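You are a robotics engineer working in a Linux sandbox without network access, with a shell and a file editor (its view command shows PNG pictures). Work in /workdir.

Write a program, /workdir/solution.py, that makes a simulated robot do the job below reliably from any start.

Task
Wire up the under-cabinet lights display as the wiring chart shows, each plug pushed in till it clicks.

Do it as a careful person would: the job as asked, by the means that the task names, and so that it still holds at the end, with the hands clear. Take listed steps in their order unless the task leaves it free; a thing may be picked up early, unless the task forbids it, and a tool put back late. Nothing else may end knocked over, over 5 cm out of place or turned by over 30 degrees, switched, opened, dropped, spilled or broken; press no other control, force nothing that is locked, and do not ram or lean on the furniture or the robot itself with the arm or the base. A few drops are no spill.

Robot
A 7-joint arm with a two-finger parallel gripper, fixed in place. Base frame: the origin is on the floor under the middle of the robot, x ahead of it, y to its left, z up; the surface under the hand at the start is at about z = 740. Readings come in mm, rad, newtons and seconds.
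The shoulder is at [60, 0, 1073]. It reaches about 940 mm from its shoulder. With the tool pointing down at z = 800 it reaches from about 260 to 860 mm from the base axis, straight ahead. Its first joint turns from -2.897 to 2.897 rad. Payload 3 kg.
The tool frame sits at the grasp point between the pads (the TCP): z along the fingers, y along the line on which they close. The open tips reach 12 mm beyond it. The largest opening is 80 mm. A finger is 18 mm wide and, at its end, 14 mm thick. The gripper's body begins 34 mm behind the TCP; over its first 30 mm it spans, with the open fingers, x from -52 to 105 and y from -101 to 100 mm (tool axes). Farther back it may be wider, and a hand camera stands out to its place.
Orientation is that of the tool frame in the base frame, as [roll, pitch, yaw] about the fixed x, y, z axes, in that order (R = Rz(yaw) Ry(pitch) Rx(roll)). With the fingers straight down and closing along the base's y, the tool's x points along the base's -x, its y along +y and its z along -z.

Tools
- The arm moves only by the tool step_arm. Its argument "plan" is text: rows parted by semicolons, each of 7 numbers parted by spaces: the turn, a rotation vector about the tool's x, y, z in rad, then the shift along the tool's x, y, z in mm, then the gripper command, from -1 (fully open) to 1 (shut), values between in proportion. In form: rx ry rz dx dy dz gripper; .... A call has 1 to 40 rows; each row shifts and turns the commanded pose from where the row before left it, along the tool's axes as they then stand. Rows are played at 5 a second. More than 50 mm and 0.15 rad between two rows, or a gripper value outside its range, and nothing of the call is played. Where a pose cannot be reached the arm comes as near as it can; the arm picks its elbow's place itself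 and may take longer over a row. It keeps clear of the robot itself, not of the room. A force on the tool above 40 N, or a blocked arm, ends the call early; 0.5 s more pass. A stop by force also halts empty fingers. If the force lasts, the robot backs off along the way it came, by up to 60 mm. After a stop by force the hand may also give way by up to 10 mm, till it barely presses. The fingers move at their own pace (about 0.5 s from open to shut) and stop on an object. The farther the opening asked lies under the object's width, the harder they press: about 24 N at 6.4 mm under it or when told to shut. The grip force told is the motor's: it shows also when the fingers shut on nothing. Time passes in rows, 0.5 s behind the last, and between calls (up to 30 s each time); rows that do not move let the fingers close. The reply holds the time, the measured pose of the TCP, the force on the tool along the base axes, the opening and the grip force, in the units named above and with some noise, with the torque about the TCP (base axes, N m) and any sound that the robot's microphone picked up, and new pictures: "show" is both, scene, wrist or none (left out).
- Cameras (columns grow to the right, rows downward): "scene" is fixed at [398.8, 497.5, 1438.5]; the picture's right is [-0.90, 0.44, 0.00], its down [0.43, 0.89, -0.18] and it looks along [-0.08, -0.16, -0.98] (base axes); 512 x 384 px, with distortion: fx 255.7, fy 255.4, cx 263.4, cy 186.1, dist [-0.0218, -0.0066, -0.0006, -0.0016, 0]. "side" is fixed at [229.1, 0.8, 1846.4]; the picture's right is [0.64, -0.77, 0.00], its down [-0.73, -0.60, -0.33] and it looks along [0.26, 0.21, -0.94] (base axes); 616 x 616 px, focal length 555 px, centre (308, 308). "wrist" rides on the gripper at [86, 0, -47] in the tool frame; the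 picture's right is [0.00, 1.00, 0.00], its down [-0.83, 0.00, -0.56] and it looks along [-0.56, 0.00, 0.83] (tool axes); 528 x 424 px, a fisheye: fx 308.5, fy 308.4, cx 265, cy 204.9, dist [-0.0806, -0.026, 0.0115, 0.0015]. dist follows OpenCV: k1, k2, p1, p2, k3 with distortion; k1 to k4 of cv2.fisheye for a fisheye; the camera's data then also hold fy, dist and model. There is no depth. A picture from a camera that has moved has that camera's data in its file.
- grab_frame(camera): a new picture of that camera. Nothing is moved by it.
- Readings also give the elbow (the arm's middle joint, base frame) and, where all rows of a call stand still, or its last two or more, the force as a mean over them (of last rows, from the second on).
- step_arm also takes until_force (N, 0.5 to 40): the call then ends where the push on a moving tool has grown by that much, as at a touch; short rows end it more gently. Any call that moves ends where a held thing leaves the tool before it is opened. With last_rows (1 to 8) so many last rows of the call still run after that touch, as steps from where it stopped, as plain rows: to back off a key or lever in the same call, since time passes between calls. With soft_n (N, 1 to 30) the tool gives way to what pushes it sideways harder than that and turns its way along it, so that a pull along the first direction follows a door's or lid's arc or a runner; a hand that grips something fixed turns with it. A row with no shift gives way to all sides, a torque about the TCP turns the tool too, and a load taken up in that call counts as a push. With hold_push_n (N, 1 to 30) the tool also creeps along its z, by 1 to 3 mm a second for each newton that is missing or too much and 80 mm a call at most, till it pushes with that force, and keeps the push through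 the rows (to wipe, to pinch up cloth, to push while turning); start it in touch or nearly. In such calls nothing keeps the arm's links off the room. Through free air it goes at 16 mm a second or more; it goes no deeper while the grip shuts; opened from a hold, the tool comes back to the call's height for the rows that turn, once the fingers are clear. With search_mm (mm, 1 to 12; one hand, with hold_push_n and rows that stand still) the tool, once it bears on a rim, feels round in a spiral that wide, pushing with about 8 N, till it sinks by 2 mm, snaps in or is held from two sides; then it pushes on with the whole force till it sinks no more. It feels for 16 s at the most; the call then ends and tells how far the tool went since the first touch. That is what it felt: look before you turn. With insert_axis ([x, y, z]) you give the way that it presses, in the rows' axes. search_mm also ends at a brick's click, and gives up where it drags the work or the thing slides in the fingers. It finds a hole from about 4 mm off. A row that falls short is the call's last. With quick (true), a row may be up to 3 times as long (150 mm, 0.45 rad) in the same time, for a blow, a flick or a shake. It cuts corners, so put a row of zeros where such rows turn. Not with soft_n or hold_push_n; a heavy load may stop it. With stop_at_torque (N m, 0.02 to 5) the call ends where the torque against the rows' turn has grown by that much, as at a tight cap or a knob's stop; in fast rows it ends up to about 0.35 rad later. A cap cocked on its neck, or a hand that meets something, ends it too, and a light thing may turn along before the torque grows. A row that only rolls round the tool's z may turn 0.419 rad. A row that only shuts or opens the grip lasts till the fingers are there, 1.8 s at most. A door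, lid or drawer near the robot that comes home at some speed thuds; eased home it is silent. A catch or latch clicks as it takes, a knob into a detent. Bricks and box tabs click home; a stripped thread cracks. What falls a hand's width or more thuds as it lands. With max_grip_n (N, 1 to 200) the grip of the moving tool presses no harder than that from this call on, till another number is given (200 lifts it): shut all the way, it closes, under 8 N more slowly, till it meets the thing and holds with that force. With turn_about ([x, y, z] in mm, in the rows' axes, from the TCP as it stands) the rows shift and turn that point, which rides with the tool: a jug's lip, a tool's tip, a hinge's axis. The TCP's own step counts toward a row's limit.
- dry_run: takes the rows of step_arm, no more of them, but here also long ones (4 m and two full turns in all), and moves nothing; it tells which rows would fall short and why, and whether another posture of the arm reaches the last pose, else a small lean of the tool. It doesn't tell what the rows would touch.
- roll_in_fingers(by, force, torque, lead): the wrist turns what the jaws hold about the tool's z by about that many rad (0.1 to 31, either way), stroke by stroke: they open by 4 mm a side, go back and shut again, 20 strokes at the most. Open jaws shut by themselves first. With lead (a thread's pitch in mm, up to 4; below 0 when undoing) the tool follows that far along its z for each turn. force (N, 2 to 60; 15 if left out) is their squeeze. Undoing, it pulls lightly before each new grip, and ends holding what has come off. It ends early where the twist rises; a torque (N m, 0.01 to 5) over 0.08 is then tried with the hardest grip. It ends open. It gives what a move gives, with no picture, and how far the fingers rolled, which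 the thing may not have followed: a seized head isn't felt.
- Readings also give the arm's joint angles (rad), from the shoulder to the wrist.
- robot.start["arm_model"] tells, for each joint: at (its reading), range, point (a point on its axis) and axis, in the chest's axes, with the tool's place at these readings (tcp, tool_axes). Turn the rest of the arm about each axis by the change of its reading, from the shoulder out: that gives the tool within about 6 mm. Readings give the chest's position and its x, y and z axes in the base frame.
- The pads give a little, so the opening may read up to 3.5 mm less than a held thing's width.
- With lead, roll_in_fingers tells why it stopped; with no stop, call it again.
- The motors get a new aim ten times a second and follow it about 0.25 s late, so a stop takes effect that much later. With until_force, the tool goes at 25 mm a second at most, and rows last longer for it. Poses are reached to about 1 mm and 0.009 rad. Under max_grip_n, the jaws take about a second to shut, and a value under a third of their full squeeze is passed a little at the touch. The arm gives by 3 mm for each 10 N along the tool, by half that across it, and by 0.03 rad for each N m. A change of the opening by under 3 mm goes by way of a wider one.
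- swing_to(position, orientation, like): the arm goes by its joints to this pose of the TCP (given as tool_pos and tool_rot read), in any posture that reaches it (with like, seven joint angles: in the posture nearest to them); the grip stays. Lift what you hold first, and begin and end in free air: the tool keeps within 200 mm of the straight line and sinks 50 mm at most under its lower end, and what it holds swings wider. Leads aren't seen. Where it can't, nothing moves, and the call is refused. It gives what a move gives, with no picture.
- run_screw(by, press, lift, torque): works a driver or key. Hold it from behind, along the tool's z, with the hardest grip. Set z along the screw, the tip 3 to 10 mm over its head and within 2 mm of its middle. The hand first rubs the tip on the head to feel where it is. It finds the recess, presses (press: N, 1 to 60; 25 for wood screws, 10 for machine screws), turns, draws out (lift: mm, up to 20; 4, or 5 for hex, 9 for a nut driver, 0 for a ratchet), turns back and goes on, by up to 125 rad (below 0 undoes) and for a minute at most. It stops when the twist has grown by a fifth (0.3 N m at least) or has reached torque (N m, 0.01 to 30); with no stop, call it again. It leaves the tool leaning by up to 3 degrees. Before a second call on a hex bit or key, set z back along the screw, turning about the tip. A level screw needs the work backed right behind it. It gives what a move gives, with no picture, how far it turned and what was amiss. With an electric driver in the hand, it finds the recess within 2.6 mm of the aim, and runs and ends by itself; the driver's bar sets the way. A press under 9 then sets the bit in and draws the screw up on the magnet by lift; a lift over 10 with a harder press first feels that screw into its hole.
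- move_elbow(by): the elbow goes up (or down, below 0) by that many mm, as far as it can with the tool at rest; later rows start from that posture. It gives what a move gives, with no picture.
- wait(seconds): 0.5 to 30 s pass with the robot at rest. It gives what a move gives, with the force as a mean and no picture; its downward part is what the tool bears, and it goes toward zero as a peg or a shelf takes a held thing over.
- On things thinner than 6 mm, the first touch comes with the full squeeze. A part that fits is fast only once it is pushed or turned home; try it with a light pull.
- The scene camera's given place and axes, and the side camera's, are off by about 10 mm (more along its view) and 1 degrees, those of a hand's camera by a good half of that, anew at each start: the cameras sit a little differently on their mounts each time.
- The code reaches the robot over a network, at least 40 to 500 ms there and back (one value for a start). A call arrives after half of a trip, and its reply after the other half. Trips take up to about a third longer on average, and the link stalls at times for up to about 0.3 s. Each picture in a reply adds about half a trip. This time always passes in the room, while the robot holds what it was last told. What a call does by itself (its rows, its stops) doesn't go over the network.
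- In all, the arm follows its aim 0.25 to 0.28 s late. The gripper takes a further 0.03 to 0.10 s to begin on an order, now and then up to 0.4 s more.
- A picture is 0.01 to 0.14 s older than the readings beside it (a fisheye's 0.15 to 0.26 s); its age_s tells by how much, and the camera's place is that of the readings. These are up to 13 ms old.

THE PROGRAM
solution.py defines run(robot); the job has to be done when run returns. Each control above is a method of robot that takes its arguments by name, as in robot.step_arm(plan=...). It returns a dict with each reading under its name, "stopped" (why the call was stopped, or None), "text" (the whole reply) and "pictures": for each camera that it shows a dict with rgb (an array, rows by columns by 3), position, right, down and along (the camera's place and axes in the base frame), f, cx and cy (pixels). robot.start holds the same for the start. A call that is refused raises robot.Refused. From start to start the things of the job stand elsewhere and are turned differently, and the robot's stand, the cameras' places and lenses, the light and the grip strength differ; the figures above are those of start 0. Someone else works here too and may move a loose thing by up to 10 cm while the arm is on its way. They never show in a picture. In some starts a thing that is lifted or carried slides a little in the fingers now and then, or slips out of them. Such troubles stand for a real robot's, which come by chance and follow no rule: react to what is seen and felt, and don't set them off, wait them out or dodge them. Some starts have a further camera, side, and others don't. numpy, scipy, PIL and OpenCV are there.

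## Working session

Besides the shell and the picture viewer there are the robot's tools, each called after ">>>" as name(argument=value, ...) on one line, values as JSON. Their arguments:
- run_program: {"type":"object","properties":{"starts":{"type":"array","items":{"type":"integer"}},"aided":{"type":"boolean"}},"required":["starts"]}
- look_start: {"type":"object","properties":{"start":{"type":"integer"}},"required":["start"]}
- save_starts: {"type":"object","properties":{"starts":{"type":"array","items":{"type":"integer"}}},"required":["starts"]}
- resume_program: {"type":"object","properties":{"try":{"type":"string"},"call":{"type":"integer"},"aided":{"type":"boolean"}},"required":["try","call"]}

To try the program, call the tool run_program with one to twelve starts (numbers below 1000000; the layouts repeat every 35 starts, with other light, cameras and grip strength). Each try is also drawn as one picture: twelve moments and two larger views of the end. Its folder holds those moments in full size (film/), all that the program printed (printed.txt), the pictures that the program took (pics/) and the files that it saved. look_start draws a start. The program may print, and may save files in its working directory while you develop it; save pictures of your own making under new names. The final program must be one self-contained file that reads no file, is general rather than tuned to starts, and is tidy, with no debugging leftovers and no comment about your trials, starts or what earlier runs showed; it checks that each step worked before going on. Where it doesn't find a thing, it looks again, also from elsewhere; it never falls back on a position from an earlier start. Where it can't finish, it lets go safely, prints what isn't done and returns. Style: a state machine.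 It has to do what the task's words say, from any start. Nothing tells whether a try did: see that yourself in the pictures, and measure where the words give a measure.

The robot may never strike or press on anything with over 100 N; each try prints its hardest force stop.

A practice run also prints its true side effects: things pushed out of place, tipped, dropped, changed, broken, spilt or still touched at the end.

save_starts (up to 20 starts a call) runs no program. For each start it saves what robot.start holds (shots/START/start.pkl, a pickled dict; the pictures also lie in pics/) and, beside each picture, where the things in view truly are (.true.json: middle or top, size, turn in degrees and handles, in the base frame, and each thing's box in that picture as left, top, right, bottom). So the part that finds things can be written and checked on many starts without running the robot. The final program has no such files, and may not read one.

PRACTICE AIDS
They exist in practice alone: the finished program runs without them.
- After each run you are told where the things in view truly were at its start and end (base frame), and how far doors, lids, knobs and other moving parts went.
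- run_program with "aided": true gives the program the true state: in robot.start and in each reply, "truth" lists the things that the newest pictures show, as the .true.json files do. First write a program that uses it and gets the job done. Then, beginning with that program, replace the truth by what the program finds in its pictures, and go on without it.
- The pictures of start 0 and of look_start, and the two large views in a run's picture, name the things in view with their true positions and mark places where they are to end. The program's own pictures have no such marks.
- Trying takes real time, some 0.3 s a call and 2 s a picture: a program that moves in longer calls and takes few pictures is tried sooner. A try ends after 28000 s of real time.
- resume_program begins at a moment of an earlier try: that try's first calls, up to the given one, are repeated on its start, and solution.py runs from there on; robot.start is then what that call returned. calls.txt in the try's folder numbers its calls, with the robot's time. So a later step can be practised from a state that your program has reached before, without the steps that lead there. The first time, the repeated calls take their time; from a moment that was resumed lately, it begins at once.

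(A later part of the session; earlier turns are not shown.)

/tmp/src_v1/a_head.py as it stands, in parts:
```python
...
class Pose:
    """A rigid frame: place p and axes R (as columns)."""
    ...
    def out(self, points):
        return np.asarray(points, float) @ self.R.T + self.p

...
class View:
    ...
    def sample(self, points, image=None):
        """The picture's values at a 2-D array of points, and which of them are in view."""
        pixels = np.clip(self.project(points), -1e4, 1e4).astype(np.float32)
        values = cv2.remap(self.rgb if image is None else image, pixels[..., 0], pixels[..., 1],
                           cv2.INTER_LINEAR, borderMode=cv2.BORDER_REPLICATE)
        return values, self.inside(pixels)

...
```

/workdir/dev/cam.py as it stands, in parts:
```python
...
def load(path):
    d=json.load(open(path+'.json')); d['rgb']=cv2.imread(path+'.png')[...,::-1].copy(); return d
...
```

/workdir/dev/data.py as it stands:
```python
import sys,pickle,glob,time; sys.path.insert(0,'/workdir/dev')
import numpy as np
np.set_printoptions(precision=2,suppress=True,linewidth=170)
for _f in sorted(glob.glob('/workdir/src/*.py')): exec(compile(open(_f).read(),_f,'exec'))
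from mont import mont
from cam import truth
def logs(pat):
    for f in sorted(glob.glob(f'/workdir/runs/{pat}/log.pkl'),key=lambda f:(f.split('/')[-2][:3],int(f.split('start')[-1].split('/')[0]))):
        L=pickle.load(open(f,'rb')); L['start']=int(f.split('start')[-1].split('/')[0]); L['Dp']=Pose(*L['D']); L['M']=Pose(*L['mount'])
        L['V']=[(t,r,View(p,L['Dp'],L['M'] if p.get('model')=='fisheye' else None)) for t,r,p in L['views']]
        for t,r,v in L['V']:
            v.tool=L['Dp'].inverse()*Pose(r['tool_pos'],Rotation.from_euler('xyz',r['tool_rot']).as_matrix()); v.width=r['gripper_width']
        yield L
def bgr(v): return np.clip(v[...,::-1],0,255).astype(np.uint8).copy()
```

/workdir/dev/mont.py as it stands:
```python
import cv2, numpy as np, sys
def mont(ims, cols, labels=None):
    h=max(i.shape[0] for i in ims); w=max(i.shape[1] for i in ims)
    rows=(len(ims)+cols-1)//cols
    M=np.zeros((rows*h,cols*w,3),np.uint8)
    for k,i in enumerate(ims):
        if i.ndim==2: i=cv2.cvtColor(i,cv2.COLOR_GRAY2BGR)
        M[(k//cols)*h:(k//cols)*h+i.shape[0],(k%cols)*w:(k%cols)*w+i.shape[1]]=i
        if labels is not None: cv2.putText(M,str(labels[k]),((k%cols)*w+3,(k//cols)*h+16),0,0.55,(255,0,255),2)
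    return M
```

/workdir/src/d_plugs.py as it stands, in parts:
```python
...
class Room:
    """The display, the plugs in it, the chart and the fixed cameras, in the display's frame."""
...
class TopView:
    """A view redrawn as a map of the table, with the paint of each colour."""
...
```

>>> run_program(starts=[1,4,5,7,8,13,15,19,26,27], aided=true)

```text
start 1: the program ran to its end; ended at 790 s after 449 calls; force stops 0; side effects: none; picture: runs/013_start1/film.png
truly, at the start (base frame, mm): black lead middle [180.0, 619.0, 743.0]; black plug middle [268.0, 555.0, 746.0], turned -145.0 degrees; black plug middle [209.0, 514.0, 746.0], turned -145.0 degrees; green lead middle [315.0, 705.0, 743.0]; green plug middle [374.0, 614.0, 746.0], turned -166.0 degrees; green plug middle [305.0, 597.0, 746.0], turned -166.0 degrees; red lead middle [861.0, 123.0, 743.0]; red plug middle [786.0, 202.0, 746.0], turned 24.0 degrees; red plug middle [852.0, 232.0, 746.0], turned 24.0 degrees; yellow lead middle [159.0, 516.0, 743.0]; yellow plug middle [250.0, 448.0, 746.0], turned -153.0 degrees; yellow plug middle [186.0, 415.0, 746.0], turned -153.0 degrees; blue lead middle [728.0, -4.0, 743.0]; blue plug middle [619.0, 7.0, 746.0], turned 65.0 degrees; blue plug middle [650.0, 72.0, 746.0], turned 65.0 degrees
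truly, at the end (base frame, mm): black lead middle [299.0, 359.0, 763.0]; black plug middle [347.0, 453.0, 785.0], turned -45.0 degrees; black plug middle [392.0, 408.0, 785.0], turned -45.0 degrees; green lead middle [373.0, 286.0, 762.0]; green plug middle [427.0, 373.0, 784.0], turned -46.0 degrees; green plug middle [465.0, 335.0, 785.0], turned -45.0 degrees; red lead middle [861.0, 123.0, 743.0]; red plug middle [786.0, 202.0, 746.0], turned 24.0 degrees; red plug middle [852.0, 232.0, 746.0], turned 24.0 degrees; yellow lead middle [505.0, 156.0, 761.0]; yellow plug middle [529.0, 271.0, 785.0], turned -45.0 degrees; yellow plug middle [603.0, 196.0, 784.0], turned -45.0 degrees; blue lead middle [565.0, 108.0, 761.0]; blue plug middle [561.0, 239.0, 784.0], turned -45.0 degrees; blue plug middle [697.0, 103.0, 785.0], turned -45.0 degrees; wiring chart middle [627.0, 494.0, 873.0], turned -50.0 degrees

start 4: the program ran to its end; ended at 605 s after 353 calls; force stops 0; side effects: none; picture: runs/013_start4/film.png
truly, at the start (base frame, mm): black lead middle [419.0, 379.0, 743.0]; black plug middle [480.0, 289.0, 746.0], turned -165.0 degrees; black plug middle [411.0, 270.0, 746.0], turned -165.0 degrees; green lead middle [588.0, 332.0, 743.0]; green plug middle [667.0, 257.0, 746.0], turned -153.0 degrees; green plug middle [603.0, 224.0, 746.0], turned -153.0 degrees; red lead middle [612.0, -541.0, 743.0]; red plug middle [600.0, -433.0, 746.0], turned -13.0 degrees; red plug middle [670.0, -449.0, 746.0], turned -13.0 degrees; yellow lead middle [361.0, 291.0, 743.0]; yellow plug middle [386.0, 180.0, 746.0], turned 166.0 degrees; yellow plug middle [316.0, 198.0, 746.0], turned 166.0 degrees; blue lead middle [334.0,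 -393.0, 743.0]; blue plug middle [346.0, -285.0, 746.0], turned -26.0 degrees; blue plug middle [411.0, -316.0, 746.0], turned -26.0 degrees
truly, at the end (base frame, mm): black lead middle [366.0, 142.0, 763.0]; black plug middle [466.0, 175.0, 785.0], turned -90.0 degrees; black plug middle [466.0, 112.0, 785.0], turned -90.0 degrees; green lead middle [366.0, 32.0, 763.0]; green plug middle [466.0, 61.0, 785.0], turned -89.0 degrees; green plug middle [466.0, 8.0, 785.0], turned -90.0 degrees; red lead middle [381.0, -146.0, 762.0]; red plug middle [466.0, -37.0, 785.0], turned -90.0 degrees; red plug middle [466.0, -254.0, 785.0], turned -90.0 degrees; yellow lead middle [368.0, -147.0, 762.0]; yellow plug middle [466.0, -82.0, 785.0], turned -90.0 degrees; yellow plug middle [466.0, -188.0, 785.0], turned -90.0 degrees; blue lead middle [376.0, -223.0, 762.0]; blue plug middle [466.0, -127.0, 785.0], turned -90.0 degrees; blue plug middle [466.0, -320.0, 785.0], turned -90.0 degrees; wiring chart middle [769.0, -183.0, 873.0], turned -85.0 degrees

start 5: the program ran to its end; ended at 813 s after 526 calls; force stops 1, the hardest at 40 N; side effects: none; picture: runs/013_start5/film.png
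truly, at the start (base frame, mm): black lead middle [255.0, 227.0, 743.0]; black plug middle [339.0, 158.0, 746.0], turned -149.0 degrees; black plug middle [277.0, 121.0, 746.0], turned -149.0 degrees; green lead middle [555.0, 310.0, 743.0]; green plug middle [592.0, 208.0, 746.0], turned -179.0 degrees; green plug middle [520.0, 207.0, 746.0], turned -179.0 degrees; red lead middle [492.0, -556.0, 743.0]; red plug middle [429.0, -467.0, 746.0], turned 16.0 degrees; red plug middle [498.0, -447.0, 746.0], turned 16.0 degrees; yellow lead middle [271.0, 330.0, 744.0]; yellow plug middle [322.0, 234.0, 746.0], turned -172.0 degrees; yellow plug middle [251.0, 222.0, 747.0], turned -171.0 degrees; blue lead middle [361.0, -495.0, 743.0]; blue plug middle [321.0, -394.0, 746.0], turned 2.0 degrees; blue plug middle [392.0, -391.0, 746.0], turned 2.0 degrees; wiring chart middle [645.0, -176.0, 873.0], turned -81.0 degrees
truly, at the end (base frame, mm): black lead middle [316.0, 142.0, 764.0]; black plug middle [416.0, 175.0, 784.0], turned -90.0 degrees; black plug middle [416.0, 111.0, 786.0], turned -89.0 degrees; green lead middle [322.0, 29.0, 763.0]; green plug middle [416.0, 8.0, 785.0], turned -90.0 degrees; green plug middle [416.0, 61.0, 785.0], turned -90.0 degrees; red lead middle [332.0, -146.0, 762.0]; red plug middle [416.0, -37.0, 785.0], turned -90.0 degrees; red plug middle [416.0, -254.0, 785.0], turned -90.0 degrees; yellow lead middle [329.0, -134.0, 766.0]; yellow plug middle [416.0, -188.0, 785.0], turned -90.0 degrees; yellow plug middle [416.0, -82.0, 785.0], turned -90.0 degrees; blue lead middle [326.0, -223.0, 763.0]; blue plug middle [416.0, -127.0, 785.0], turned -90.0 degrees; blue plug middle [416.0, -320.0, 785.0], turned -90.0 degrees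; wiring chart middle [645.0, -176.0, 873.0], turned -81.0 degrees

start 7: the program ran to its end; ended at 599 s after 366 calls; force stops 0; side effects: none; picture: runs/013_start7/film.png
truly, at the start (base frame, mm): black lead middle [313.0, 130.0, 743.0]; black plug middle [391.0, 53.0, 746.0], turned -154.0 degrees; black plug middle [327.0, 21.0, 746.0], turned -153.0 degrees; green lead middle [736.0, 219.0, 743.0]; green plug middle [737.0, 110.0, 746.0], turned 161.0 degrees; green plug middle [669.0, 133.0, 746.0], turned 161.0 degrees; red lead middle [506.0, -660.0, 743.0]; red plug middle [445.0, -570.0, 746.0], turned 15.0 degrees; red plug middle [515.0, -552.0, 746.0], turned 15.0 degrees; yellow lead middle [309.0, 258.0, 743.0]; yellow plug middle [360.0, 161.0, 746.0], turned -172.0 degrees; yellow plug middle [289.0, 150.0, 747.0], turned -171.0 degrees; blue lead middle [399.0, -555.0, 743.0]; blue plug middle [378.0, -453.0, 746.0], turned -1.0 degrees; blue plug middle [450.0, -454.0, 746.0], turned 0.0 degrees
truly, at the end (base frame, mm): black lead middle [366.0, 41.0, 763.0]; black plug middle [466.0, 75.0, 785.0], turned -90.0 degrees; black plug middle [466.0, 12.0, 785.0], turned -90.0 degrees; green lead middle [366.0, -63.0, 763.0]; green plug middle [466.0, -39.0, 785.0], turned -90.0 degrees; green plug middle [466.0, -92.0, 785.0], turned -90.0 degrees; red lead middle [382.0, -246.0, 762.0]; red plug middle [466.0, -137.0, 785.0], turned -90.0 degrees; red plug middle [466.0, -354.0, 785.0], turned -90.0 degrees; yellow lead middle [367.0, -237.0, 762.0]; yellow plug middle [465.0, -182.0, 784.0], turned -89.0 degrees; yellow plug middle [466.0, -288.0, 785.0], turned -90.0 degrees; blue lead middle [377.0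, -317.0, 764.0]; blue plug middle [465.0, -227.0, 786.0], turned -90.0 degrees; blue plug middle [466.0, -420.0, 785.0], turned -90.0 degrees; wiring chart middle [781.0, -210.0, 873.0], turned -79.0 degrees

start 8: the program ran to its end; ended at 847 s after 457 calls; force stops 2, the hardest at 40 N; side effects: none; picture: runs/013_start8/film.png
truly, at the start (base frame, mm): black lead middle [394.0, 347.0, 743.0]; black plug middle [421.0, 241.0, 746.0], turned 175.0 degrees; black plug middle [349.0, 247.0, 746.0], turned 175.0 degrees; green lead middle [601.0, 270.0, 743.0]; green plug middle [655.0, 175.0, 746.0], turned -170.0 degrees; green plug middle [584.0, 162.0, 746.0], turned -170.0 degrees; red lead middle [561.0, -580.0, 743.0]; red plug middle [514.0, -482.0, 746.0], turned 6.0 degrees; red plug middle [586.0, -474.0, 746.0], turned 6.0 degrees; yellow lead middle [319.0, 190.0, 743.0]; yellow plug middle [340.0, 76.0, 746.0], turned 156.0 degrees; yellow plug middle [274.0, 105.0, 746.0], turned 156.0 degrees; blue lead middle [370.0, -569.0, 743.0]; blue plug middle [304.0, -482.0, 746.0], turned 18.0 degrees; blue plug middle [372.0, -460.0, 746.0], turned 18.0 degrees
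truly, at the end (base frame, mm): black lead middle [316.0, 93.0, 763.0]; black plug middle [416.0, 125.0, 785.0], turned -91.0 degrees; black plug middle [416.0, 62.0, 785.0], turned -90.0 degrees; green lead middle [316.0, -14.0, 763.0]; green plug middle [416.0, 11.0, 785.0], turned -90.0 degrees; green plug middle [416.0, -42.0, 785.0], turned -90.0 degrees; red lead middle [332.0, -197.0, 761.0]; red plug middle [416.0, -87.0, 785.0], turned -90.0 degrees; red plug middle [416.0, -304.0, 784.0], turned -90.0 degrees; yellow lead middle [331.0, -171.0, 767.0]; yellow plug middle [416.0, -238.0, 785.0], turned -90.0 degrees; yellow plug middle [416.0, -132.0, 785.0], turned -90.0 degrees; blue lead middle [327.0, -273.0, 762.0]; blue plug middle [416.0, -177.0, 785.0], turned -90.0 degrees; blue plug middle [416.0, -370.0, 785.0], turned -90.0 degrees; wiring chart middle [711.0, -126.0, 873.0], turned -74.0 degrees

start 13: the program ran to its end; ended at 904 s after 496 calls; force stops 0; side effects: none; picture: runs/013_start13/film.png
truly, at the start (base frame, mm): black lead middle [401.0, 343.0, 744.0]; black plug middle [440.0, 241.0, 746.0], turned -178.0 degrees; black plug middle [368.0, 239.0, 746.0], turned -178.0 degrees; green lead middle [439.0, 353.0, 743.0]; green plug middle [480.0, 252.0, 746.0], turned -177.0 degrees; green plug middle [408.0, 249.0, 746.0], turned -177.0 degrees; red lead middle [551.0, -584.0, 743.0]; red plug middle [464.0, -518.0, 746.0], turned 34.0 degrees; red plug middle [524.0, -478.0, 746.0], turned 34.0 degrees; yellow lead middle [342.0, 158.0, 743.0]; yellow plug middle [394.0, 62.0, 746.0], turned -171.0 degrees; yellow plug middle [322.0, 51.0, 746.0], turned -171.0 degrees; blue lead middle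 [354.0, -566.0, 743.0]; blue plug middle [293.0, -476.0, 746.0], turned 15.0 degrees; blue plug middle [362.0, -457.0, 746.0], turned 15.0 degrees; wiring chart middle [643.0, -106.0, 873.0], turned -98.0 degrees
truly, at the end (base frame, mm): black lead middle [316.0, 91.0, 762.0]; black plug middle [416.0, 125.0, 785.0], turned -90.0 degrees; black plug middle [416.0, 61.0, 785.0], turned -90.0 degrees; green lead middle [316.0, -14.0, 763.0]; green plug middle [416.0, 11.0, 785.0], turned -89.0 degrees; green plug middle [416.0, -42.0, 785.0], turned -90.0 degrees; red lead middle [332.0, -197.0, 761.0]; red plug middle [416.0, -87.0, 785.0], turned -89.0 degrees; red plug middle [416.0, -304.0, 785.0], turned -90.0 degrees; yellow lead middle [317.0, -184.0, 762.0]; yellow plug middle [416.0, -132.0, 785.0], turned -90.0 degrees; yellow plug middle [415.0, -238.0, 784.0], turned -90.0 degrees; blue lead middle [326.0, -272.0, 760.0]; blue plug middle [416.0, -177.0, 785.0], turned -90.0 degrees; blue plug middle [415.0, -370.0, 784.0], turned -90.0 degrees; wiring chart middle [643.0, -106.0, 873.0], turned -98.0 degrees

start 15: the program ran to its end; ended at 592 s after 387 calls; force stops 0; side effects: none; picture: runs/013_start15/film.png
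truly, at the start (base frame, mm): black lead middle [435.0, 344.0, 743.0]; black plug middle [464.0, 245.0, 746.0], turned 171.0 degrees; black plug middle [388.0, 239.0, 746.0], turned 176.0 degrees; green lead middle [663.0, 515.0, 743.0]; green plug middle [725.0, 426.0, 746.0], turned -165.0 degrees; green plug middle [656.0, 406.0, 746.0], turned -165.0 degrees; red lead middle [666.0, -404.0, 743.0]; red plug middle [615.0, -308.0, 746.0], turned 9.0 degrees; red plug middle [686.0, -297.0, 746.0], turned 9.0 degrees; yellow lead middle [438.0, 414.0, 744.0]; yellow plug middle [427.0, 307.0, 746.0], turned 157.0 degrees; yellow plug middle [380.0, 326.0, 746.0], turned 165.0 degrees; blue lead middle [409.0, -281.0, 743.0]; blue plug middle [397.0, -172.0, 746.0], turned -13.0 degrees; blue plug middle [467.0, -189.0, 746.0], turned -13.0 degrees
truly, at the end (base frame, mm): black lead middle [416.0, 242.0, 764.0]; black plug middle [516.0, 275.0, 785.0], turned -90.0 degrees; black plug middle [516.0, 211.0, 785.0], turned -90.0 degrees; green lead middle [416.0, 132.0, 764.0]; green plug middle [516.0, 161.0, 785.0], turned -90.0 degrees; green plug middle [516.0, 108.0, 785.0], turned -90.0 degrees; red lead middle [431.0, -46.0, 763.0]; red plug middle [516.0, 63.0, 785.0], turned -89.0 degrees; red plug middle [516.0, -154.0, 785.0], turned -90.0 degrees; yellow lead middle [417.0, -37.0, 762.0]; yellow plug middle [516.0, 18.0, 784.0], turned -90.0 degrees; yellow plug middle [516.0, -88.0, 785.0], turned -90.0 degrees; blue lead middle [426.0, -122.0, 762.0]; blue plug middle [516.0, -27.0, 785.0], turned -90.0 degrees; blue plug middle [516.0, -220.0, 785.0], turned -91.0 degrees; wiring chart middle [770.0, 102.0, 873.0], turned -106.0 degrees

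start 19: the program ran to its end; ended at 643 s after 363 calls; force stops 0; side effects: none; picture: runs/013_start19/film.png
truly, at the start (base frame, mm): black lead middle [425.0, 419.0, 743.0]; black plug middle [494.0, 334.0, 746.0], turned -160.0 degrees; black plug middle [426.0, 310.0, 746.0], turned -160.0 degrees; green lead middle [690.0, 329.0, 743.0]; green plug middle [697.0, 220.0, 746.0], turned 164.0 degrees; green plug middle [628.0, 239.0, 746.0], turned 164.0 degrees; red lead middle [574.0, -454.0, 743.0]; red plug middle [596.0, -348.0, 746.0], turned -31.0 degrees; red plug middle [658.0, -385.0, 746.0], turned -31.0 degrees; yellow lead middle [330.0, 288.0, 743.0]; yellow plug middle [420.0, 226.0, 746.0], turned -144.0 degrees; yellow plug middle [362.0, 184.0, 746.0], turned -144.0 degrees; blue lead middle [428.0, -479.0, 743.0]; blue plug middle [351.0, -401.0, 746.0], turned 25.0 degrees; blue plug middle [417.0, -371.0, 746.0], turned 25.0 degrees; wiring chart middle [729.0, -79.0, 873.0], turned -104.0 degrees
truly, at the end (base frame, mm): black lead middle [366.0, 141.0, 763.0]; black plug middle [466.0, 175.0, 785.0], turned -90.0 degrees; black plug middle [466.0, 111.0, 785.0], turned -90.0 degrees; green lead middle [366.0, 31.0, 762.0]; green plug middle [466.0, 61.0, 785.0], turned -89.0 degrees; green plug middle [466.0, 8.0, 785.0], turned -90.0 degrees; red lead middle [382.0, -146.0, 762.0]; red plug middle [466.0, -37.0, 785.0], turned -90.0 degrees; red plug middle [466.0, -254.0, 785.0], turned -90.0 degrees; yellow lead middle [367.0, -136.0, 762.0]; yellow plug middle [466.0, -82.0, 785.0], turned -90.0 degrees; yellow plug middle [466.0, -188.0, 785.0], turned -90.0 degrees; blue lead middle [376.0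, -223.0, 762.0]; blue plug middle [466.0, -127.0, 784.0], turned -90.0 degrees; blue plug middle [466.0, -320.0, 785.0], turned -91.0 degrees; wiring chart middle [729.0, -79.0, 873.0], turned -104.0 degrees

start 26: the program ran to its end; ended at 610 s after 360 calls; force stops 0; side effects: none; picture: runs/013_start26/film.png
truly, at the start (base frame, mm): black lead middle [90.0, 684.0, 743.0]; black plug middle [155.0, 597.0, 746.0], turned -162.0 degrees; black plug middle [87.0, 575.0, 746.0], turned -162.0 degrees; green lead middle [133.0, 776.0, 743.0]; green plug middle [242.0, 782.0, 746.0], turned -106.0 degrees; green plug middle [222.0, 713.0, 746.0], turned -106.0 degrees; red lead middle [801.0, 81.0, 743.0]; red plug middle [700.0, 121.0, 746.0], turned 50.0 degrees; red plug middle [746.0, 176.0, 746.0], turned 50.0 degrees; yellow lead middle [142.0, 473.0, 743.0]; yellow plug middle [196.0, 377.0, 746.0], turned -170.0 degrees; yellow plug middle [125.0, 365.0, 746.0], turned -170.0 degrees; blue lead middle [626.0, -47.0, 743.0]; blue plug middle [551.0, 32.0, 746.0], turned 24.0 degrees; blue plug middle [617.0, 61.0, 746.0], turned 24.0 degrees; wiring chart middle [552.0, 626.0, 873.0], turned -52.0 degrees
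truly, at the end (base frame, mm): black lead middle [159.0, 429.0, 762.0]; black plug middle [206.0, 524.0, 784.0], turned -45.0 degrees; black plug middle [250.0, 479.0, 785.0], turned -45.0 degrees; green lead middle [236.0, 352.0, 763.0]; green plug middle [286.0, 443.0, 785.0], turned -45.0 degrees; green plug middle [324.0, 406.0, 785.0], turned -45.0 degrees; red lead middle [373.0, 237.0, 762.0]; red plug middle [356.0, 374.0, 785.0], turned -45.0 degrees; red plug middle [509.0, 220.0, 785.0], turned -45.0 degrees; yellow lead middle [356.0, 234.0, 762.0]; yellow plug middle [387.0, 342.0, 785.0], turned -45.0 degrees; yellow plug middle [462.0, 267.0, 785.0], turned -44.0 degrees; blue lead middle [424.0, 179.0, 762.0]; blue plug middle [419.0, 310.0, 785.0], turned -45.0 degrees; blue plug middle [556.0, 174.0, 785.0], turned -45.0 degrees; wiring chart middle [552.0, 626.0, 873.0], turned -52.0 degrees

start 27: the program ran to its end; ended at 541 s after 374 calls; force stops 0; side effects: none; picture: runs/013_start27/film.png
truly, at the start (base frame, mm): black lead middle [126.0, 585.0, 743.0]; black plug middle [210.0, 515.0, 746.0], turned -149.0 degrees; black plug middle [148.0, 478.0, 746.0], turned -149.0 degrees; green lead middle [119.0, 787.0, 743.0]; green plug middle [223.0, 753.0, 746.0], turned -127.0 degrees; green plug middle [179.0, 695.0, 746.0], turned -127.0 degrees; red lead middle [627.0, 139.0, 743.0]; red plug middle [513.0, 151.0, 746.0], turned 40.0 degrees; red plug middle [569.0, 196.0, 746.0], turned 40.0 degrees; yellow lead middle [77.0, 667.0, 743.0]; yellow plug middle [155.0, 590.0, 747.0], turned -155.0 degrees; yellow plug middle [90.0, 558.0, 746.0], turned -154.0 degrees; blue lead middle [695.0, 49.0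, 743.0]; blue plug middle [586.0, 57.0, 746.0], turned 67.0 degrees; blue plug middle [615.0, 123.0, 746.0], turned 67.0 degrees
truly, at the end (base frame, mm): black lead middle [193.0, 465.0, 763.0]; black plug middle [241.0, 559.0, 785.0], turned -45.0 degrees; black plug middle [286.0, 514.0, 785.0], turned -45.0 degrees; green lead middle [271.0, 388.0, 763.0]; green plug middle [321.0, 479.0, 785.0], turned -45.0 degrees; green plug middle [359.0, 441.0, 785.0], turned -45.0 degrees; red lead middle [423.0, 270.0, 763.0]; red plug middle [391.0, 409.0, 785.0], turned -45.0 degrees; red plug middle [544.0, 256.0, 785.0], turned -45.0 degrees; yellow lead middle [391.0, 269.0, 761.0]; yellow plug middle [423.0, 377.0, 784.0], turned -45.0 degrees; yellow plug middle [497.0, 302.0, 784.0], turned -45.0 degrees; blue lead middle [459.0, 215.0, 762.0]; blue plug middle [454.0, 346.0, 785.0], turned -45.0 degrees; blue plug middle [591.0, 209.0, 785.0], turned -45.0 degrees; wiring chart middle [603.0, 569.0, 873.0], turned -40.0 degrees
```

```bash
cd /workdir; cat > dev/sum.sh <<'E'
for d in /workdir/runs/$1_*; do echo "== $(basename $d) search $(grep -c '~~ search' $d/out.txt) dry $(grep -c '~~ dry' $d/out.txt) swing $(grep -c swing $d/out.txt)"; grep -E '!!|FAILED|SHIFT|SHORT|heard|limit|find_cable|lay_down|~~ stopped' $d/out.txt | grep -vE 'Done: all|it sank and bears' | tr -s ' ' | cut -c1-${2:-170}; done
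E
bash dev/sum.sh 013
```

```text
== 013_start1 search 1 dry 54 swing 2
65 v16 choose_grip FAILED red at (396.4 51.7 131.8|13 29) 79.9 ['(489.0 119.7 5.7|159 0)', '(514.4 187.6 5.7|159 0)'] [ 0.2 0.5 0.2 2. -1. 0.6 -1.4]
!! CHOOSE_GRIP: found no grip on the red lead
79 v17 choose_grip FAILED red at (395.6 51.8 132.5|13 28) 79.9 ['(489.0 119.7 5.7|159 0)', '(514.4 187.6 5.7|159 0)'] [ 0.2 0.5 0.2 2. -1. 0.6 -1.4]
!! CHOOSE_GRIP: found no grip on the red lead
94 v18 choose_grip FAILED red at (394.4 51.5 132.9|13 29) 79.9 ['(489.0 119.7 5.7|159 0)', '(514.4 187.6 5.7|159 0)'] [ 0.2 0.5 0.2 2. -1. 0.6 -1.4]
!! CHOOSE_GRIP: found no grip on the red lead
107 v19 choose_grip FAILED red at (395.3 52.9 131.6|13 29) 79.9 ['(489.0 119.7 5.7|159 0)', '(514.4 187.6 5.7|159 0)'] [ 0.2 0.5 0.2 2. -1. 0.6 -1.4]
!! CHOOSE_GRIP: found no grip on the red lead
275 v33 bring_lead FAILED yellow at (-87.8 -153.6 49.6|174 -7) 12.5 ['(-63.8 -85.7 5.7|-18 0)', '(-82.9 -154.3 41.7|-7 0)'] [ 2.2 0.5 -0.8 2.5 0.6 0.4 1.8]
!! BRING_LEAD: found no way to bring the lead over
279 v34 lay_down [0s] 
656 v60 choose_grip FAILED red at (399.5 69.3 144.0|13 17) 80.0 ['(489.0 119.7 5.7|159 0)', '(514.4 187.6 5.7|159 0)'] [ 0.3 0.5 0.1 1.9 -0.5 0.6 -1.8]
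!! CHOOSE_GRIP: found no grip on the red lead
671 v61 choose_grip FAILED red at (399.7 70.1 143.3|13 17) 80.0 ['(489.0 119.7 5.7|159 0)', '(514.4 187.6 5.7|159 0)'] [ 0.3 0.5 0.1 1.9 -0.5 0.6 -1.8]
!! CHOOSE_GRIP: found no grip on the red lead
685 v62 choose_grip FAILED red at (400.4 70.8 144.6|13 17) 80.0 ['(489.0 119.7 5.7|159 0)', '(514.4 187.6 5.7|159 0)'] [ 0.3 0.5 0.1 1.9 -0.5 0.6 -1.8]
!! CHOOSE_GRIP: found no grip on the red lead
700 v63 choose_grip FAILED red at (400.2 69.6 144.7|13 17) 80.0 ['(489.0 119.7 5.7|159 0)', '(514.4 187.6 5.7|159 0)'] [ 0.3 0.5 0. 1.9 -0.5 0.6 -1.8]
!! CHOOSE_GRIP: found no grip on the red lead
714 v64 choose_grip FAILED red at (400.7 70.1 144.2|13 17) 80.0 ['(489.0 119.7 5.7|159 0)', '(514.4 187.6 5.7|159 0)'] [ 0.3 0.5 0.1 1.9 -0.5 0.6 -1.8]
!! CHOOSE_GRIP: found no grip on the red lead
728 v65 choose_grip FAILED red at (400.1 69.0 144.3|13 17) 80.0 ['(489.0 119.7 5.7|159 0)', '(514.4 187.6 5.7|159 0)'] [ 0.3 0.5 0. 1.9 -0.5 0.6 -1.8]
!! CHOOSE_GRIP: found no grip on the red lead
744 v66 choose_grip FAILED red at (400.9 70.1 143.7|13 17) 80.0 ['(489.0 119.7 5.7|159 0)', '(514.4 187.6 5.7|159 0)'] [ 0.3 0.5 0. 1.9 -0.5 0.6 -1.8]
!! CHOOSE_GRIP: found no grip on the red lead
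758 v67 choose_grip FAILED red at (399.6 69.1 143.3|13 17) 80.0 ['(489.0 119.7 5.7|159 0)', '(514.4 187.6 5.7|159 0)'] [ 0.3 0.5 0. 1.9 -0.5 0.6 -1.8]
!! CHOOSE_GRIP: found no grip on the red lead
!! Not done: still to be plugged in are 2 of the red lead's plugs.
== 013_start13 search 0 dry 16 swing 3
304 v35 choose_grip [1s] skew 0.00 tilt 0.30 z 13.1 cost 3.9 SHIFT th 4.0 at [-42.3 -51.9 13.1] to (-42.9 -56.0 6.5|28 -0)
495 v49 bring_lead FAILED black at (-127.4 -63.6 49.0|-169 -7) 12.5 ['(-114.4 9.5 5.6|2 0)', '(-121.3 -62.5 42.6|11 2)'] [ 2.1 0.7 -1.1 2.6 1.1 0.6 1.4]
!! BRING_LEAD: found no way to bring the lead over
498 v50 lay_down [0s] 
529 v52 bring_lead FAILED black at (-161.5 -88.8 49.9|-165 -7) 11.9 ['(-115.4 7.5 5.6|7 0)', '(-153.3 -86.6 40.6|15 0)'] [ 2.1 0.7 -1.1 2.6 1.1 0.6 1.4]
!! BRING_LEAD: found no way to bring the lead over
533 v53 lay_down [0s] 
588 v58 take FAILED green at (-126.0 -22.2 25.2|-178 -2) 20.7 ['(-125.4 49.5 5.6|3 0)', '(-122.4 -22.5 5.6|3 0)'] [-1.7 -0.5 2.5 2.5 0.9 0.4 1.5]
!! TAKE: the hand met something on its way down
609 v59 choose_grip [0s] skew 0.30 tilt -0.00 z 11.0 cost 1.7 SHIFT th 4.0 at [-166.5 -24.4 11. ] to (-110.1 -35.5 6.4|19 0)
690 v63 choose_grip [0s] skew 0.00 tilt -0.30 z 15.3 cost 1.7 SHIFT th 13.0 at [ -40.7 -150. 15.3] to (-40.2 -119.4 6.3|-131 -0)
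== 013_start15 search 6 dry 0 swing 4
400 v47 take FAILED green at (57.7 -122.6 25.5|-46 -7) 21.4 ['(55.4 -119.6 5.7|134 0)', '(168.4 -14.6 44.7|90 -1)'] [ 0.4 0.4 0.1 2.7 -0.1 -0. -0.2]
!! TAKE: the hand met something on its way down
418 v49 take FAILED green at (59.0 -121.6 24.0|-14 -7) 33.9 ['(55.4 -119.6 5.7|134 0)'] [ 0.3 0.4 0.2 2.7 0.1 0. -0.9]
!! TAKE: the hand met something on its way down
434 v50 choose_grip [1s] skew 0.00 tilt -0.00 z 11.0 cost 1.1 SHIFT th 4.0 at [ 86.3 -150.9 11. ] to (81.6 -134.4 6.4|134 0)
== 013_start19 search 1 dry 0 swing 2
== 013_start26 search 4 dry 0 swing 4
== 013_start27 search 3 dry 10 swing 2
== 013_start4 search 2 dry 0 swing 2
== 013_start5 search 6 dry 31 swing 3
359 v42 choose_grip [1s] skew 0.00 tilt -0.00 z 11.0 cost 1.4 SHIFT th 4.0 at [-74.7 89.5 11. ] to (-30.7 170.1 6.4|1 0)
 ~~ stopped in row 12: the force on the tool passed its limit at 40 N (the readings are from a
396 v43 choose_grip [1s] skew 0.00 tilt -0.00 z 11.0 cost 1.2 SHIFT th 4.0 at [-74.3 168.5 11. ] to (-4.3 184.3 6.4|1 0)
425 v44 choose_grip [3s] skew 0.00 tilt -0.00 z 11.0 cost 1.1 SHIFT th 4.0 at [-48.5 181.4 11. ] to (-19.5 209.1 6.4|2 0)
450 v45 choose_grip [1s] skew 0.00 tilt -0.00 z 11.0 cost 1.1 SHIFT th 4.0 at [-63.4 205.9 11. ] to (-34.5 235.1 6.4|4 0)
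597 v58 choose_grip [1s] skew 0.00 tilt -0.00 z 11.0 cost 1.1 SHIFT th 4.0 at [-76.5 230.2 11. ] to (-47.6 258.8 6.4|4 0)
619 v59 choose_grip [0s] skew 0.30 tilt -0.00 z 11.0 cost 1.7 SHIFT th 4.0 at [-77.3 286.8 11. ] to (-48.3 313.0 6.5|0 0)
623 v59 take FAILED green at (-76.7 285.7 21.3|-177 0) 22.5 ['(-35.5 275.7 5.8|-16 0)', '(-48.5 260.7 5.8|6 0)'] [ 0.4 0.9 -0. 1.5 0. 0.7 1.9]
!! TAKE: the hand met something on its way down
651 v61 take FAILED green at (-50.5 259.5 24.6|-162 -2) 24.9 ['(-35.5 275.7 6.8|-16 0)', '(-48.5 260.7 5.8|6 0)'] [ 0.5 0.8 -0.2 1.7 0.2 0.6 1.5]
!! TAKE: the hand met something on its way down
669 v62 choose_grip [1s] skew 0.00 tilt -0.00 z 11.0 cost 1.1 SHIFT th 4.0 at [-91.8 254.8 11. ] to (-63.1 285.9 6.4|7 0)
692 v63 choose_grip [0s] skew 0.00 tilt -0.00 z 11.0 cost 2.1 SHIFT th 4.0 at [-88.1 312.2 11. ] to (-14.1 313.6 6.4|2 0)
== 013_start7 search 5 dry 0 swing 2
== 013_start8 search 3 dry 23 swing 3
 ~~ stopped in row 1: the force on the tool passed its limit at 40 N (the readings are from af
137 v20 take FAILED red at (325.5 -119.3 13.5|-48 -7) 15.3 ['(321.4 -115.1 5.9|136 0)', '(430.4 -13.1 43.9|90 2)'] [-1.1 0.4 0.5 2.9 0.7 -0.1 -2.1]
!! TAKE: stopped in row 1: the force on the tool passed its limit at 40 N (the readings are from after the stop); the commanded pose is now the measured one
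333 v36 choose_grip [1s] skew 0.30 tilt 0.30 z 13.1 cost 3.2 SHIFT th 4.0 at [-23.9 -75.9 13.1] to (-39.7 -61.9 6.5|33 0)
 ~~ stopped in row 12: the force on the tool passed its limit at 40 N (the readings are from a
568 v49 choose_grip [0s] skew 0.00 tilt -0.30 z 15.3 cost 1.7 SHIFT th 13.0 at [ -28.5 -142.9 15.3] to (-13.0 -116.4 6.3|-134 -0)
663 v57 bring_lead FAILED black at (-126.1 -80.6 48.8|-164 -7) 12.3 ['(-114.6 -8.0 5.9|-0 0)', '(-119.6 -79.0 41.9|17 -1)'] [ 2.1 0.7 -1.1 2.6 1.1 0.6 1.3]
!! BRING_LEAD: found no way to bring the lead over
666 v58 lay_down [0s] 
699 v60 bring_lead FAILED black at (-154.2 -79.3 48.4|-159 -7) 12.2 ['(-116.6 -9.0 5.9|3 0)', '(-146.6 -76.0 41.9|21 1)'] [ 2. 0.6 -1. 2.6 1. 0.5 1.3]
!! BRING_LEAD: found no way to bring the lead over
703 v61 lay_down [0s] 
```

```bash
cd /workdir && (sed -n '3,10p' runs/013_start1/out.txt; echo; grep -B9 -m1 'bring_lead FAILED' runs/013_start1/out.txt | cut -c1-220 | sed -n '1,5p'; echo;  grep -B9 -A1 -m1 '359 v42' runs/013_start5/out.txt | sed -n '1,4p;9,11p'; echo; sed -n '1,22p' runs/013_start8/out.txt) | tr -s ' ' | cut -c1-200
```

```text
52 v14 look_at_sockets [2s] [(4, 1, 308, 0.9), (8, -1, 335, 0.9)]
65 v16 find_plug [1s] red->8 (513.7 186.3 6.4|158 0) (-1, np.float64(335.0)) CHOOSE_GRIP err (-0.2 -1.5 -0.6|1 -0)
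65 v16 choose_grip FAILED red at (396.4 51.7 131.8|13 29) 79.9 ['(489.0 119.7 5.7|159 0)', '(514.4 187.6 5.7|159 0)'] [ 0.2 0.5 0.2 2. -1. 0.6 -1.4]
!! CHOOSE_GRIP: found no grip on the red lead
73 v16 recover [0s] 
79 v17 find_plug [1s] red->8 (513.9 186.4 6.4|158 0) (-1, np.float64(335.0)) CHOOSE_GRIP err (-0.0 -1.2 -0.6|1 -0)
79 v17 choose_grip FAILED red at (395.6 51.8 132.5|13 28) 79.9 ['(489.0 119.7 5.7|159 0)', '(514.4 187.6 5.7|159 0)'] [ 0.2 0.5 0.2 2. -1. 0.6 -1.4]
!! CHOOSE_GRIP: found no grip on the red lead

 ~~ dry 25, 26, 27, 28 (row 12: joint 1, 7 at its end (1 is at the shoulder); short by 47.0 mm and 0.0 rad; another posture of the arm reaches the last pose)
266 v32 choose_grip [0s] skew 0.20 tilt 0.12 z 14.2 cost 1.3
275 v33 take [0s] w 12.5 inhand (1.2 -0.2 -0.2|-1 0) q [ 2.2 0.5 -0.8 2.5 0.6 0.4 1.8]
 ~~ dry , 10, 11, 12, 14 (row 5: joint 1, 7 at its end (1 is at the shoulder); short by 12.0 mm and 0.0 rad; another posture of the arm reaches the last pose)
 ~~ dry , 10, 11, 13, 14 (row 4: joint 1, 7 at its end (1 is at the shoulder); short by 13.0 mm and 0.0 rad; another posture of the arm reaches the last pose)

302 v37 find_plug [1s] yellow->5 (583.3 -110.3 6.5|26 -0) None CHOOSE_GRIP err (-0.4 1.2 -0.6|-0 0)
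308 v37 choose_grip [0s] skew -0.20 tilt 0.12 z 14.2 cost 0.4
314 v38 take [0s] w 12.1 inhand (-0.7 -0.3 0.1|1 0) q [-0. 0.6 -0.8 2.4 1.1 0.4 -0.4]
323 v38 carry [0s] w 12.0 inhand (-0.7 -0.2 0.1|0 0) q [ 0.5 0.3 -0.4 2.8 1.4 0.1 -1.3]
350 v42 find_plug [2s] green->2 (-30.7 90.1 6.4|1 0) (-1, np.float64(-121.0)) CHOOSE_GRIP err (-0.8 0.5 -0.5|0 -0)
359 v42 choose_grip [1s] skew 0.00 tilt -0.00 z 11.0 cost 1.4 SHIFT th 4.0 at [-74.7 89.5 11. ] to (-30.7 170.1 6.4|1 0)
 ~~ stopped in row 12: the force on the tool passed its limit at 40 N (the readings are from a

41 v12 measure_display [2s] [429. 126.4 740.1] -90.0 mount [-3.3 -6.7 1.1] sh [ 126.4 -369.1 332.9]
46 v13 read_chart [2s] (280.0 185.0 0.0|17 0) True
52 v14 look_at_sockets [2s] [(4, 1, 368, 1.6), (8, -1, 335, 1.2)]
65 v16 find_plug [1s] red->8 (600.1 155.7 6.4|-174 0) (-1, np.float64(335.0)) CHOOSE_GRIP err (-0.4 -1.1 -0.5|0 -0)
73 v16 choose_grip [0s] skew 0.00 tilt 0.12 z 14.2 cost 0.0
81 v17 take [0s] w 12.1 inhand (-0.5 -0.1 1.0|0 1) q [-1.1 1. 0.5 1.4 -0.4 1. -2.2]
100 v17 bring_lead [0s] 
108 v17 carry [0s] w 12.1 inhand (-0.9 -0.3 0.6|1 1) q [-1.4 0.4 0.5 2.6 -0.5 0.2 -0.4]
115 v17 push_in [0s] ['(325.4 -114.1 5.9|132 0)', '(430.4 -13.1 43.9|90 2)']
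124 v19 find_plug [0s] red->4 (325.9 -114.8 6.5|132 0) None CHOOSE_GRIP err (0.9 -0.1 -0.5|-0 -0)
131 v19 choose_grip [0s] skew 0.00 tilt 0.12 z 14.2 cost 0.2
 ~~ stopped in row 1: the force on the tool passed its limit at 40 N (the readings are from af
137 v20 take FAILED red at (325.5 -119.3 13.5|-48 -7) 15.3 ['(321.4 -115.1 5.9|136 0)', '(430.4 -13.1 43.9|90 2)'] [-1.1 0.4 0.5 2.9 0.7 -0.1 -2.1]
!! TAKE: stopped in row 1: the force on the tool passed its limit at 40 N (the readings are from after the stop); the commanded pose is now the measured one
146 v20 recover [0s] 
150 v21 find_plug [0s] red->4 (321.8 -116.0 6.5|136 0) None CHOOSE_GRIP err (0.9 -0.4 -0.5|0 -0)
156 v21 choose_grip [0s] skew 0.00 tilt 0.12 z 14.2 cost 0.2
164 v22 take [0s] w 12.5 inhand (1.0 -0.5 0.5|0 -0) q [-1. 0.2 0.4 2.9 0.7 0.1 -2. ]
170 v22 carry [0s] w 12.5 inhand (0.9 0.4 0.9|1 -0) q [-0.5 0.2 0.1 2.9 -0.2 -0.1 -0.1]
178 v22 push_in [0s] ['(213.4 -13.1 44.9|90 0)', '(430.4 -13.1 43.9|90 2)']
188 v24 look_at_sockets [2s] [(6, 1, 478, 2.2), (9, -1, 401, 15.4)]
204 v27 find_plug [2s] blue->6 (608.0 -126.7 6.4|-162 0) (1, np.float64(478.0)) CHOOSE_GRIP err (-0.8 -1.5 -0.5|-0 -0)
```

```bash
cd /workdir && cat > dev/calls.py <<'E'
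import sys,pickle,numpy as np
np.set_printoptions(precision=1,suppress=True,linewidth=200)
L=pickle.load(open(f'/workdir/runs/{sys.argv[1]}/log.pkl','rb')); t0,t1=map(float,sys.argv[2:4])
p,R=L['D']
for i,(st,n,k,r) in enumerate(L['calls']):
    if t0<=r['t']<=t1: print(r['t'],st,n if n!='step_arm' else '',k,(np.array(r['tool_pos'])-p)@R,'F',np.array(r['wrist_force'])@R,'T',np.array(r['wrist_torque'])@R,'w',r['gripper_width'],'q',np.round(r['joint angles'],2).tolist(),(r['stopped'] or '')[:60])
E
python3 dev/calls.py 013_start8 131 138; echo; python3 dev/calls.py 013_start8 333 342; echo; python3 dev/calls.py 013_start5 358 367; echo; python3 dev/calls.py 013_start13 583 588;echo; python3 dev/calls.py 013_start15 395 400.5
```

```text
135.2 take  {'until_force': 3.0} [ 328.2 -117.3   13.2] F [ 0.1 -0.4  0.2] T [-0. -0.  0.] w 20.3 q [-1.12, 0.36, 0.51, 2.86, 0.69, -0.08, -2.07] stopped in row 12: the force on the tool changed by as much 
136.2 take  {} [ 328.2 -117.4   13.2] F [0.1 0.1 0.5] T [ 0. -0.  0.] w 20.3 q [-1.12, 0.36, 0.51, 2.86, 0.69, -0.08, -2.07] 
137.4 take  {} [ 325.5 -119.3   13.5] F [ 0.4 -0.8  0.4] T [ 0.  -0.1 -0.1] w 15.3 q [-1.11, 0.35, 0.5, 2.86, 0.69, -0.07, -2.07] stopped in row 1: the force on the tool passed its limit at 

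333.8 take  {} [-24.3 -76.1  47.7] F [-0.4 -0.5 -0.4] T [-0. -0.  0.] w 23.5 q [-1.35, -0.4, 2.14, 2.87, 0.34, 0.19, 1.66] 
337.2 take  {'until_force': 3.0} [-24.7 -76.2  14.5] F [ 0.3 -0.4  0. ] T [ 0. -0.  0.] w 23.5 q [-1.62, -0.48, 2.44, 2.83, 0.4, 0.09, 1.63] stopped in row 12: the force on the tool passed its limit at
338.3 take  {} [-24.7 -76.   14.2] F [-0.1 -0.5  0.5] T [-0.  0.  0.] w 23.5 q [-1.62, -0.48, 2.44, 2.83, 0.4, 0.09, 1.63] 
339.8 take  {} [-24.7 -76.2  15.4] F [-0.3  0.1 -0.1] T [ 0.  0. -0.] w 2.3 q [-1.62, -0.48, 2.44, 2.83, 0.4, 0.09, 1.63] 

358.6 choose_grip  {} [-74.4  89.4  45. ] F [ 1.  -0.1 -0.5] T [ 0. -0. -0.] w 17.3 q [1.45, 0.75, -0.87, 2.22, 1.01, 0.66, 1.39] 
359.4 take  {} [-74.8  89.2  46. ] F [ 1.1 -0.2  0.1] T [-0. -0. -0.] w 17.3 q [1.45, 0.74, -0.87, 2.22, 1.01, 0.66, 1.39] 
362.5 take  {'until_force': 3.0} [-74.6  89.6  12.5] F [ 0.7 -0.5  0.6] T [-0.  0. -0.] w 17.3 q [1.39, 0.82, -0.8, 2.18, 1.09, 0.63, 1.34] stopped in row 12: the force on the tool passed its limit at
363.3 take  {} [-74.7  89.7  12.2] F [-0.6  0.7  0.6] T [0. 0. 0.] w 17.3 q [1.39, 0.82, -0.8, 2.18, 1.09, 0.63, 1.34] 
364.3 take  {} [-74.6  89.7  12.2] F [-0.2 -0.1  0. ] T [-0.  0. -0.] w 2.0 q [1.39, 0.82, -0.8, 2.18, 1.09, 0.63, 1.34] 

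583.3 choose_grip  {} [-124.5  -23.8   50.7] F [ 0.4 -0.1  0.2] T [ 0. -0. -0.] w 20.8 q [-1.61, -0.44, 2.39, 2.55, 0.76, 0.4, 1.64] 
584.3 take  {} [-125.5  -22.3   52.3] F [-0.1 -0.3  0.3] T [-0. -0. -0.] w 20.8 q [-1.6, -0.44, 2.38, 2.54, 0.76, 0.4, 1.64] 
587.5 take  {'until_force': 3.0} [-126.   -22.2   25.2] F [-0.   0.4  0.1] T [0. 0. 0.] w 20.7 q [-1.66, -0.53, 2.46, 2.5, 0.91, 0.38, 1.53] stopped in row 9: the force on the tool changed by as much a

397.1 choose_grip  {} [  57.7 -122.1   53.5] F [-0.  -0.7 -0.2] T [ 0.  0. -0.] w 21.4 q [0.39, 0.27, 0.14, 2.73, -0.05, 0.03, -0.2] 
397.8 take  {} [  57.5 -121.7   53.2] F [-0.2 -0.2 -0.5] T [-0.  0.  0.] w 21.4 q [0.39, 0.27, 0.14, 2.73, -0.05, 0.03, -0.2] 
400.4 take  {'until_force': 3.0} [  57.7 -122.6   25.5] F [0.7 0.5 1.2] T [0. 0. 0.] w 21.4 q [0.43, 0.37, 0.09, 2.7, -0.06, -0.05, -0.19] stopped in row 9: the force on the tool changed by as much a
```

```bash
cd /workdir && cat > dev/v.py <<'E'
import sys; sys.path.insert(0,'/workdir/dev')
from data import *
# v.py cols run:i,j,tk ...   (t = top view)
ims=[];lab=[]
for a in sys.argv[2:]:
    run,idx=a.split(':'); L=next(logs(run)); room=Room([]); room.chart=Pose(*L['chart'])
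    for i in idx.split(','):
        k=int(i.lstrip('t')); v=L['V'][k][2]
        if i[0]=='t':
            room.filled=L['filled'][k]; top=TopView(v,room); rgb,_=v.sample(top.points); im=cv2.resize(bgr(rgb*(0.55+0.45*top.table[...,None]))[::-1],(424,424))
        else: im=bgr(v.rgb)[::-1,::-1]
        im=np.ascontiguousarray(im); ims.append(cv2.copyMakeBorder(im,0,max(0,424-im.shape[0]),0,max(0,528-im.shape[1]),0)[:424,:528]); lab.append(run[9:]+':'+i)
cv2.imwrite('/workdir/v/a.png',mont(ims,int(sys.argv[1]),lab))
E
python3 dev/v.py 3 013_start13:57,58 013_start15:47,49 013_start1:16 013_start5:42
```

```text
(no output)
```

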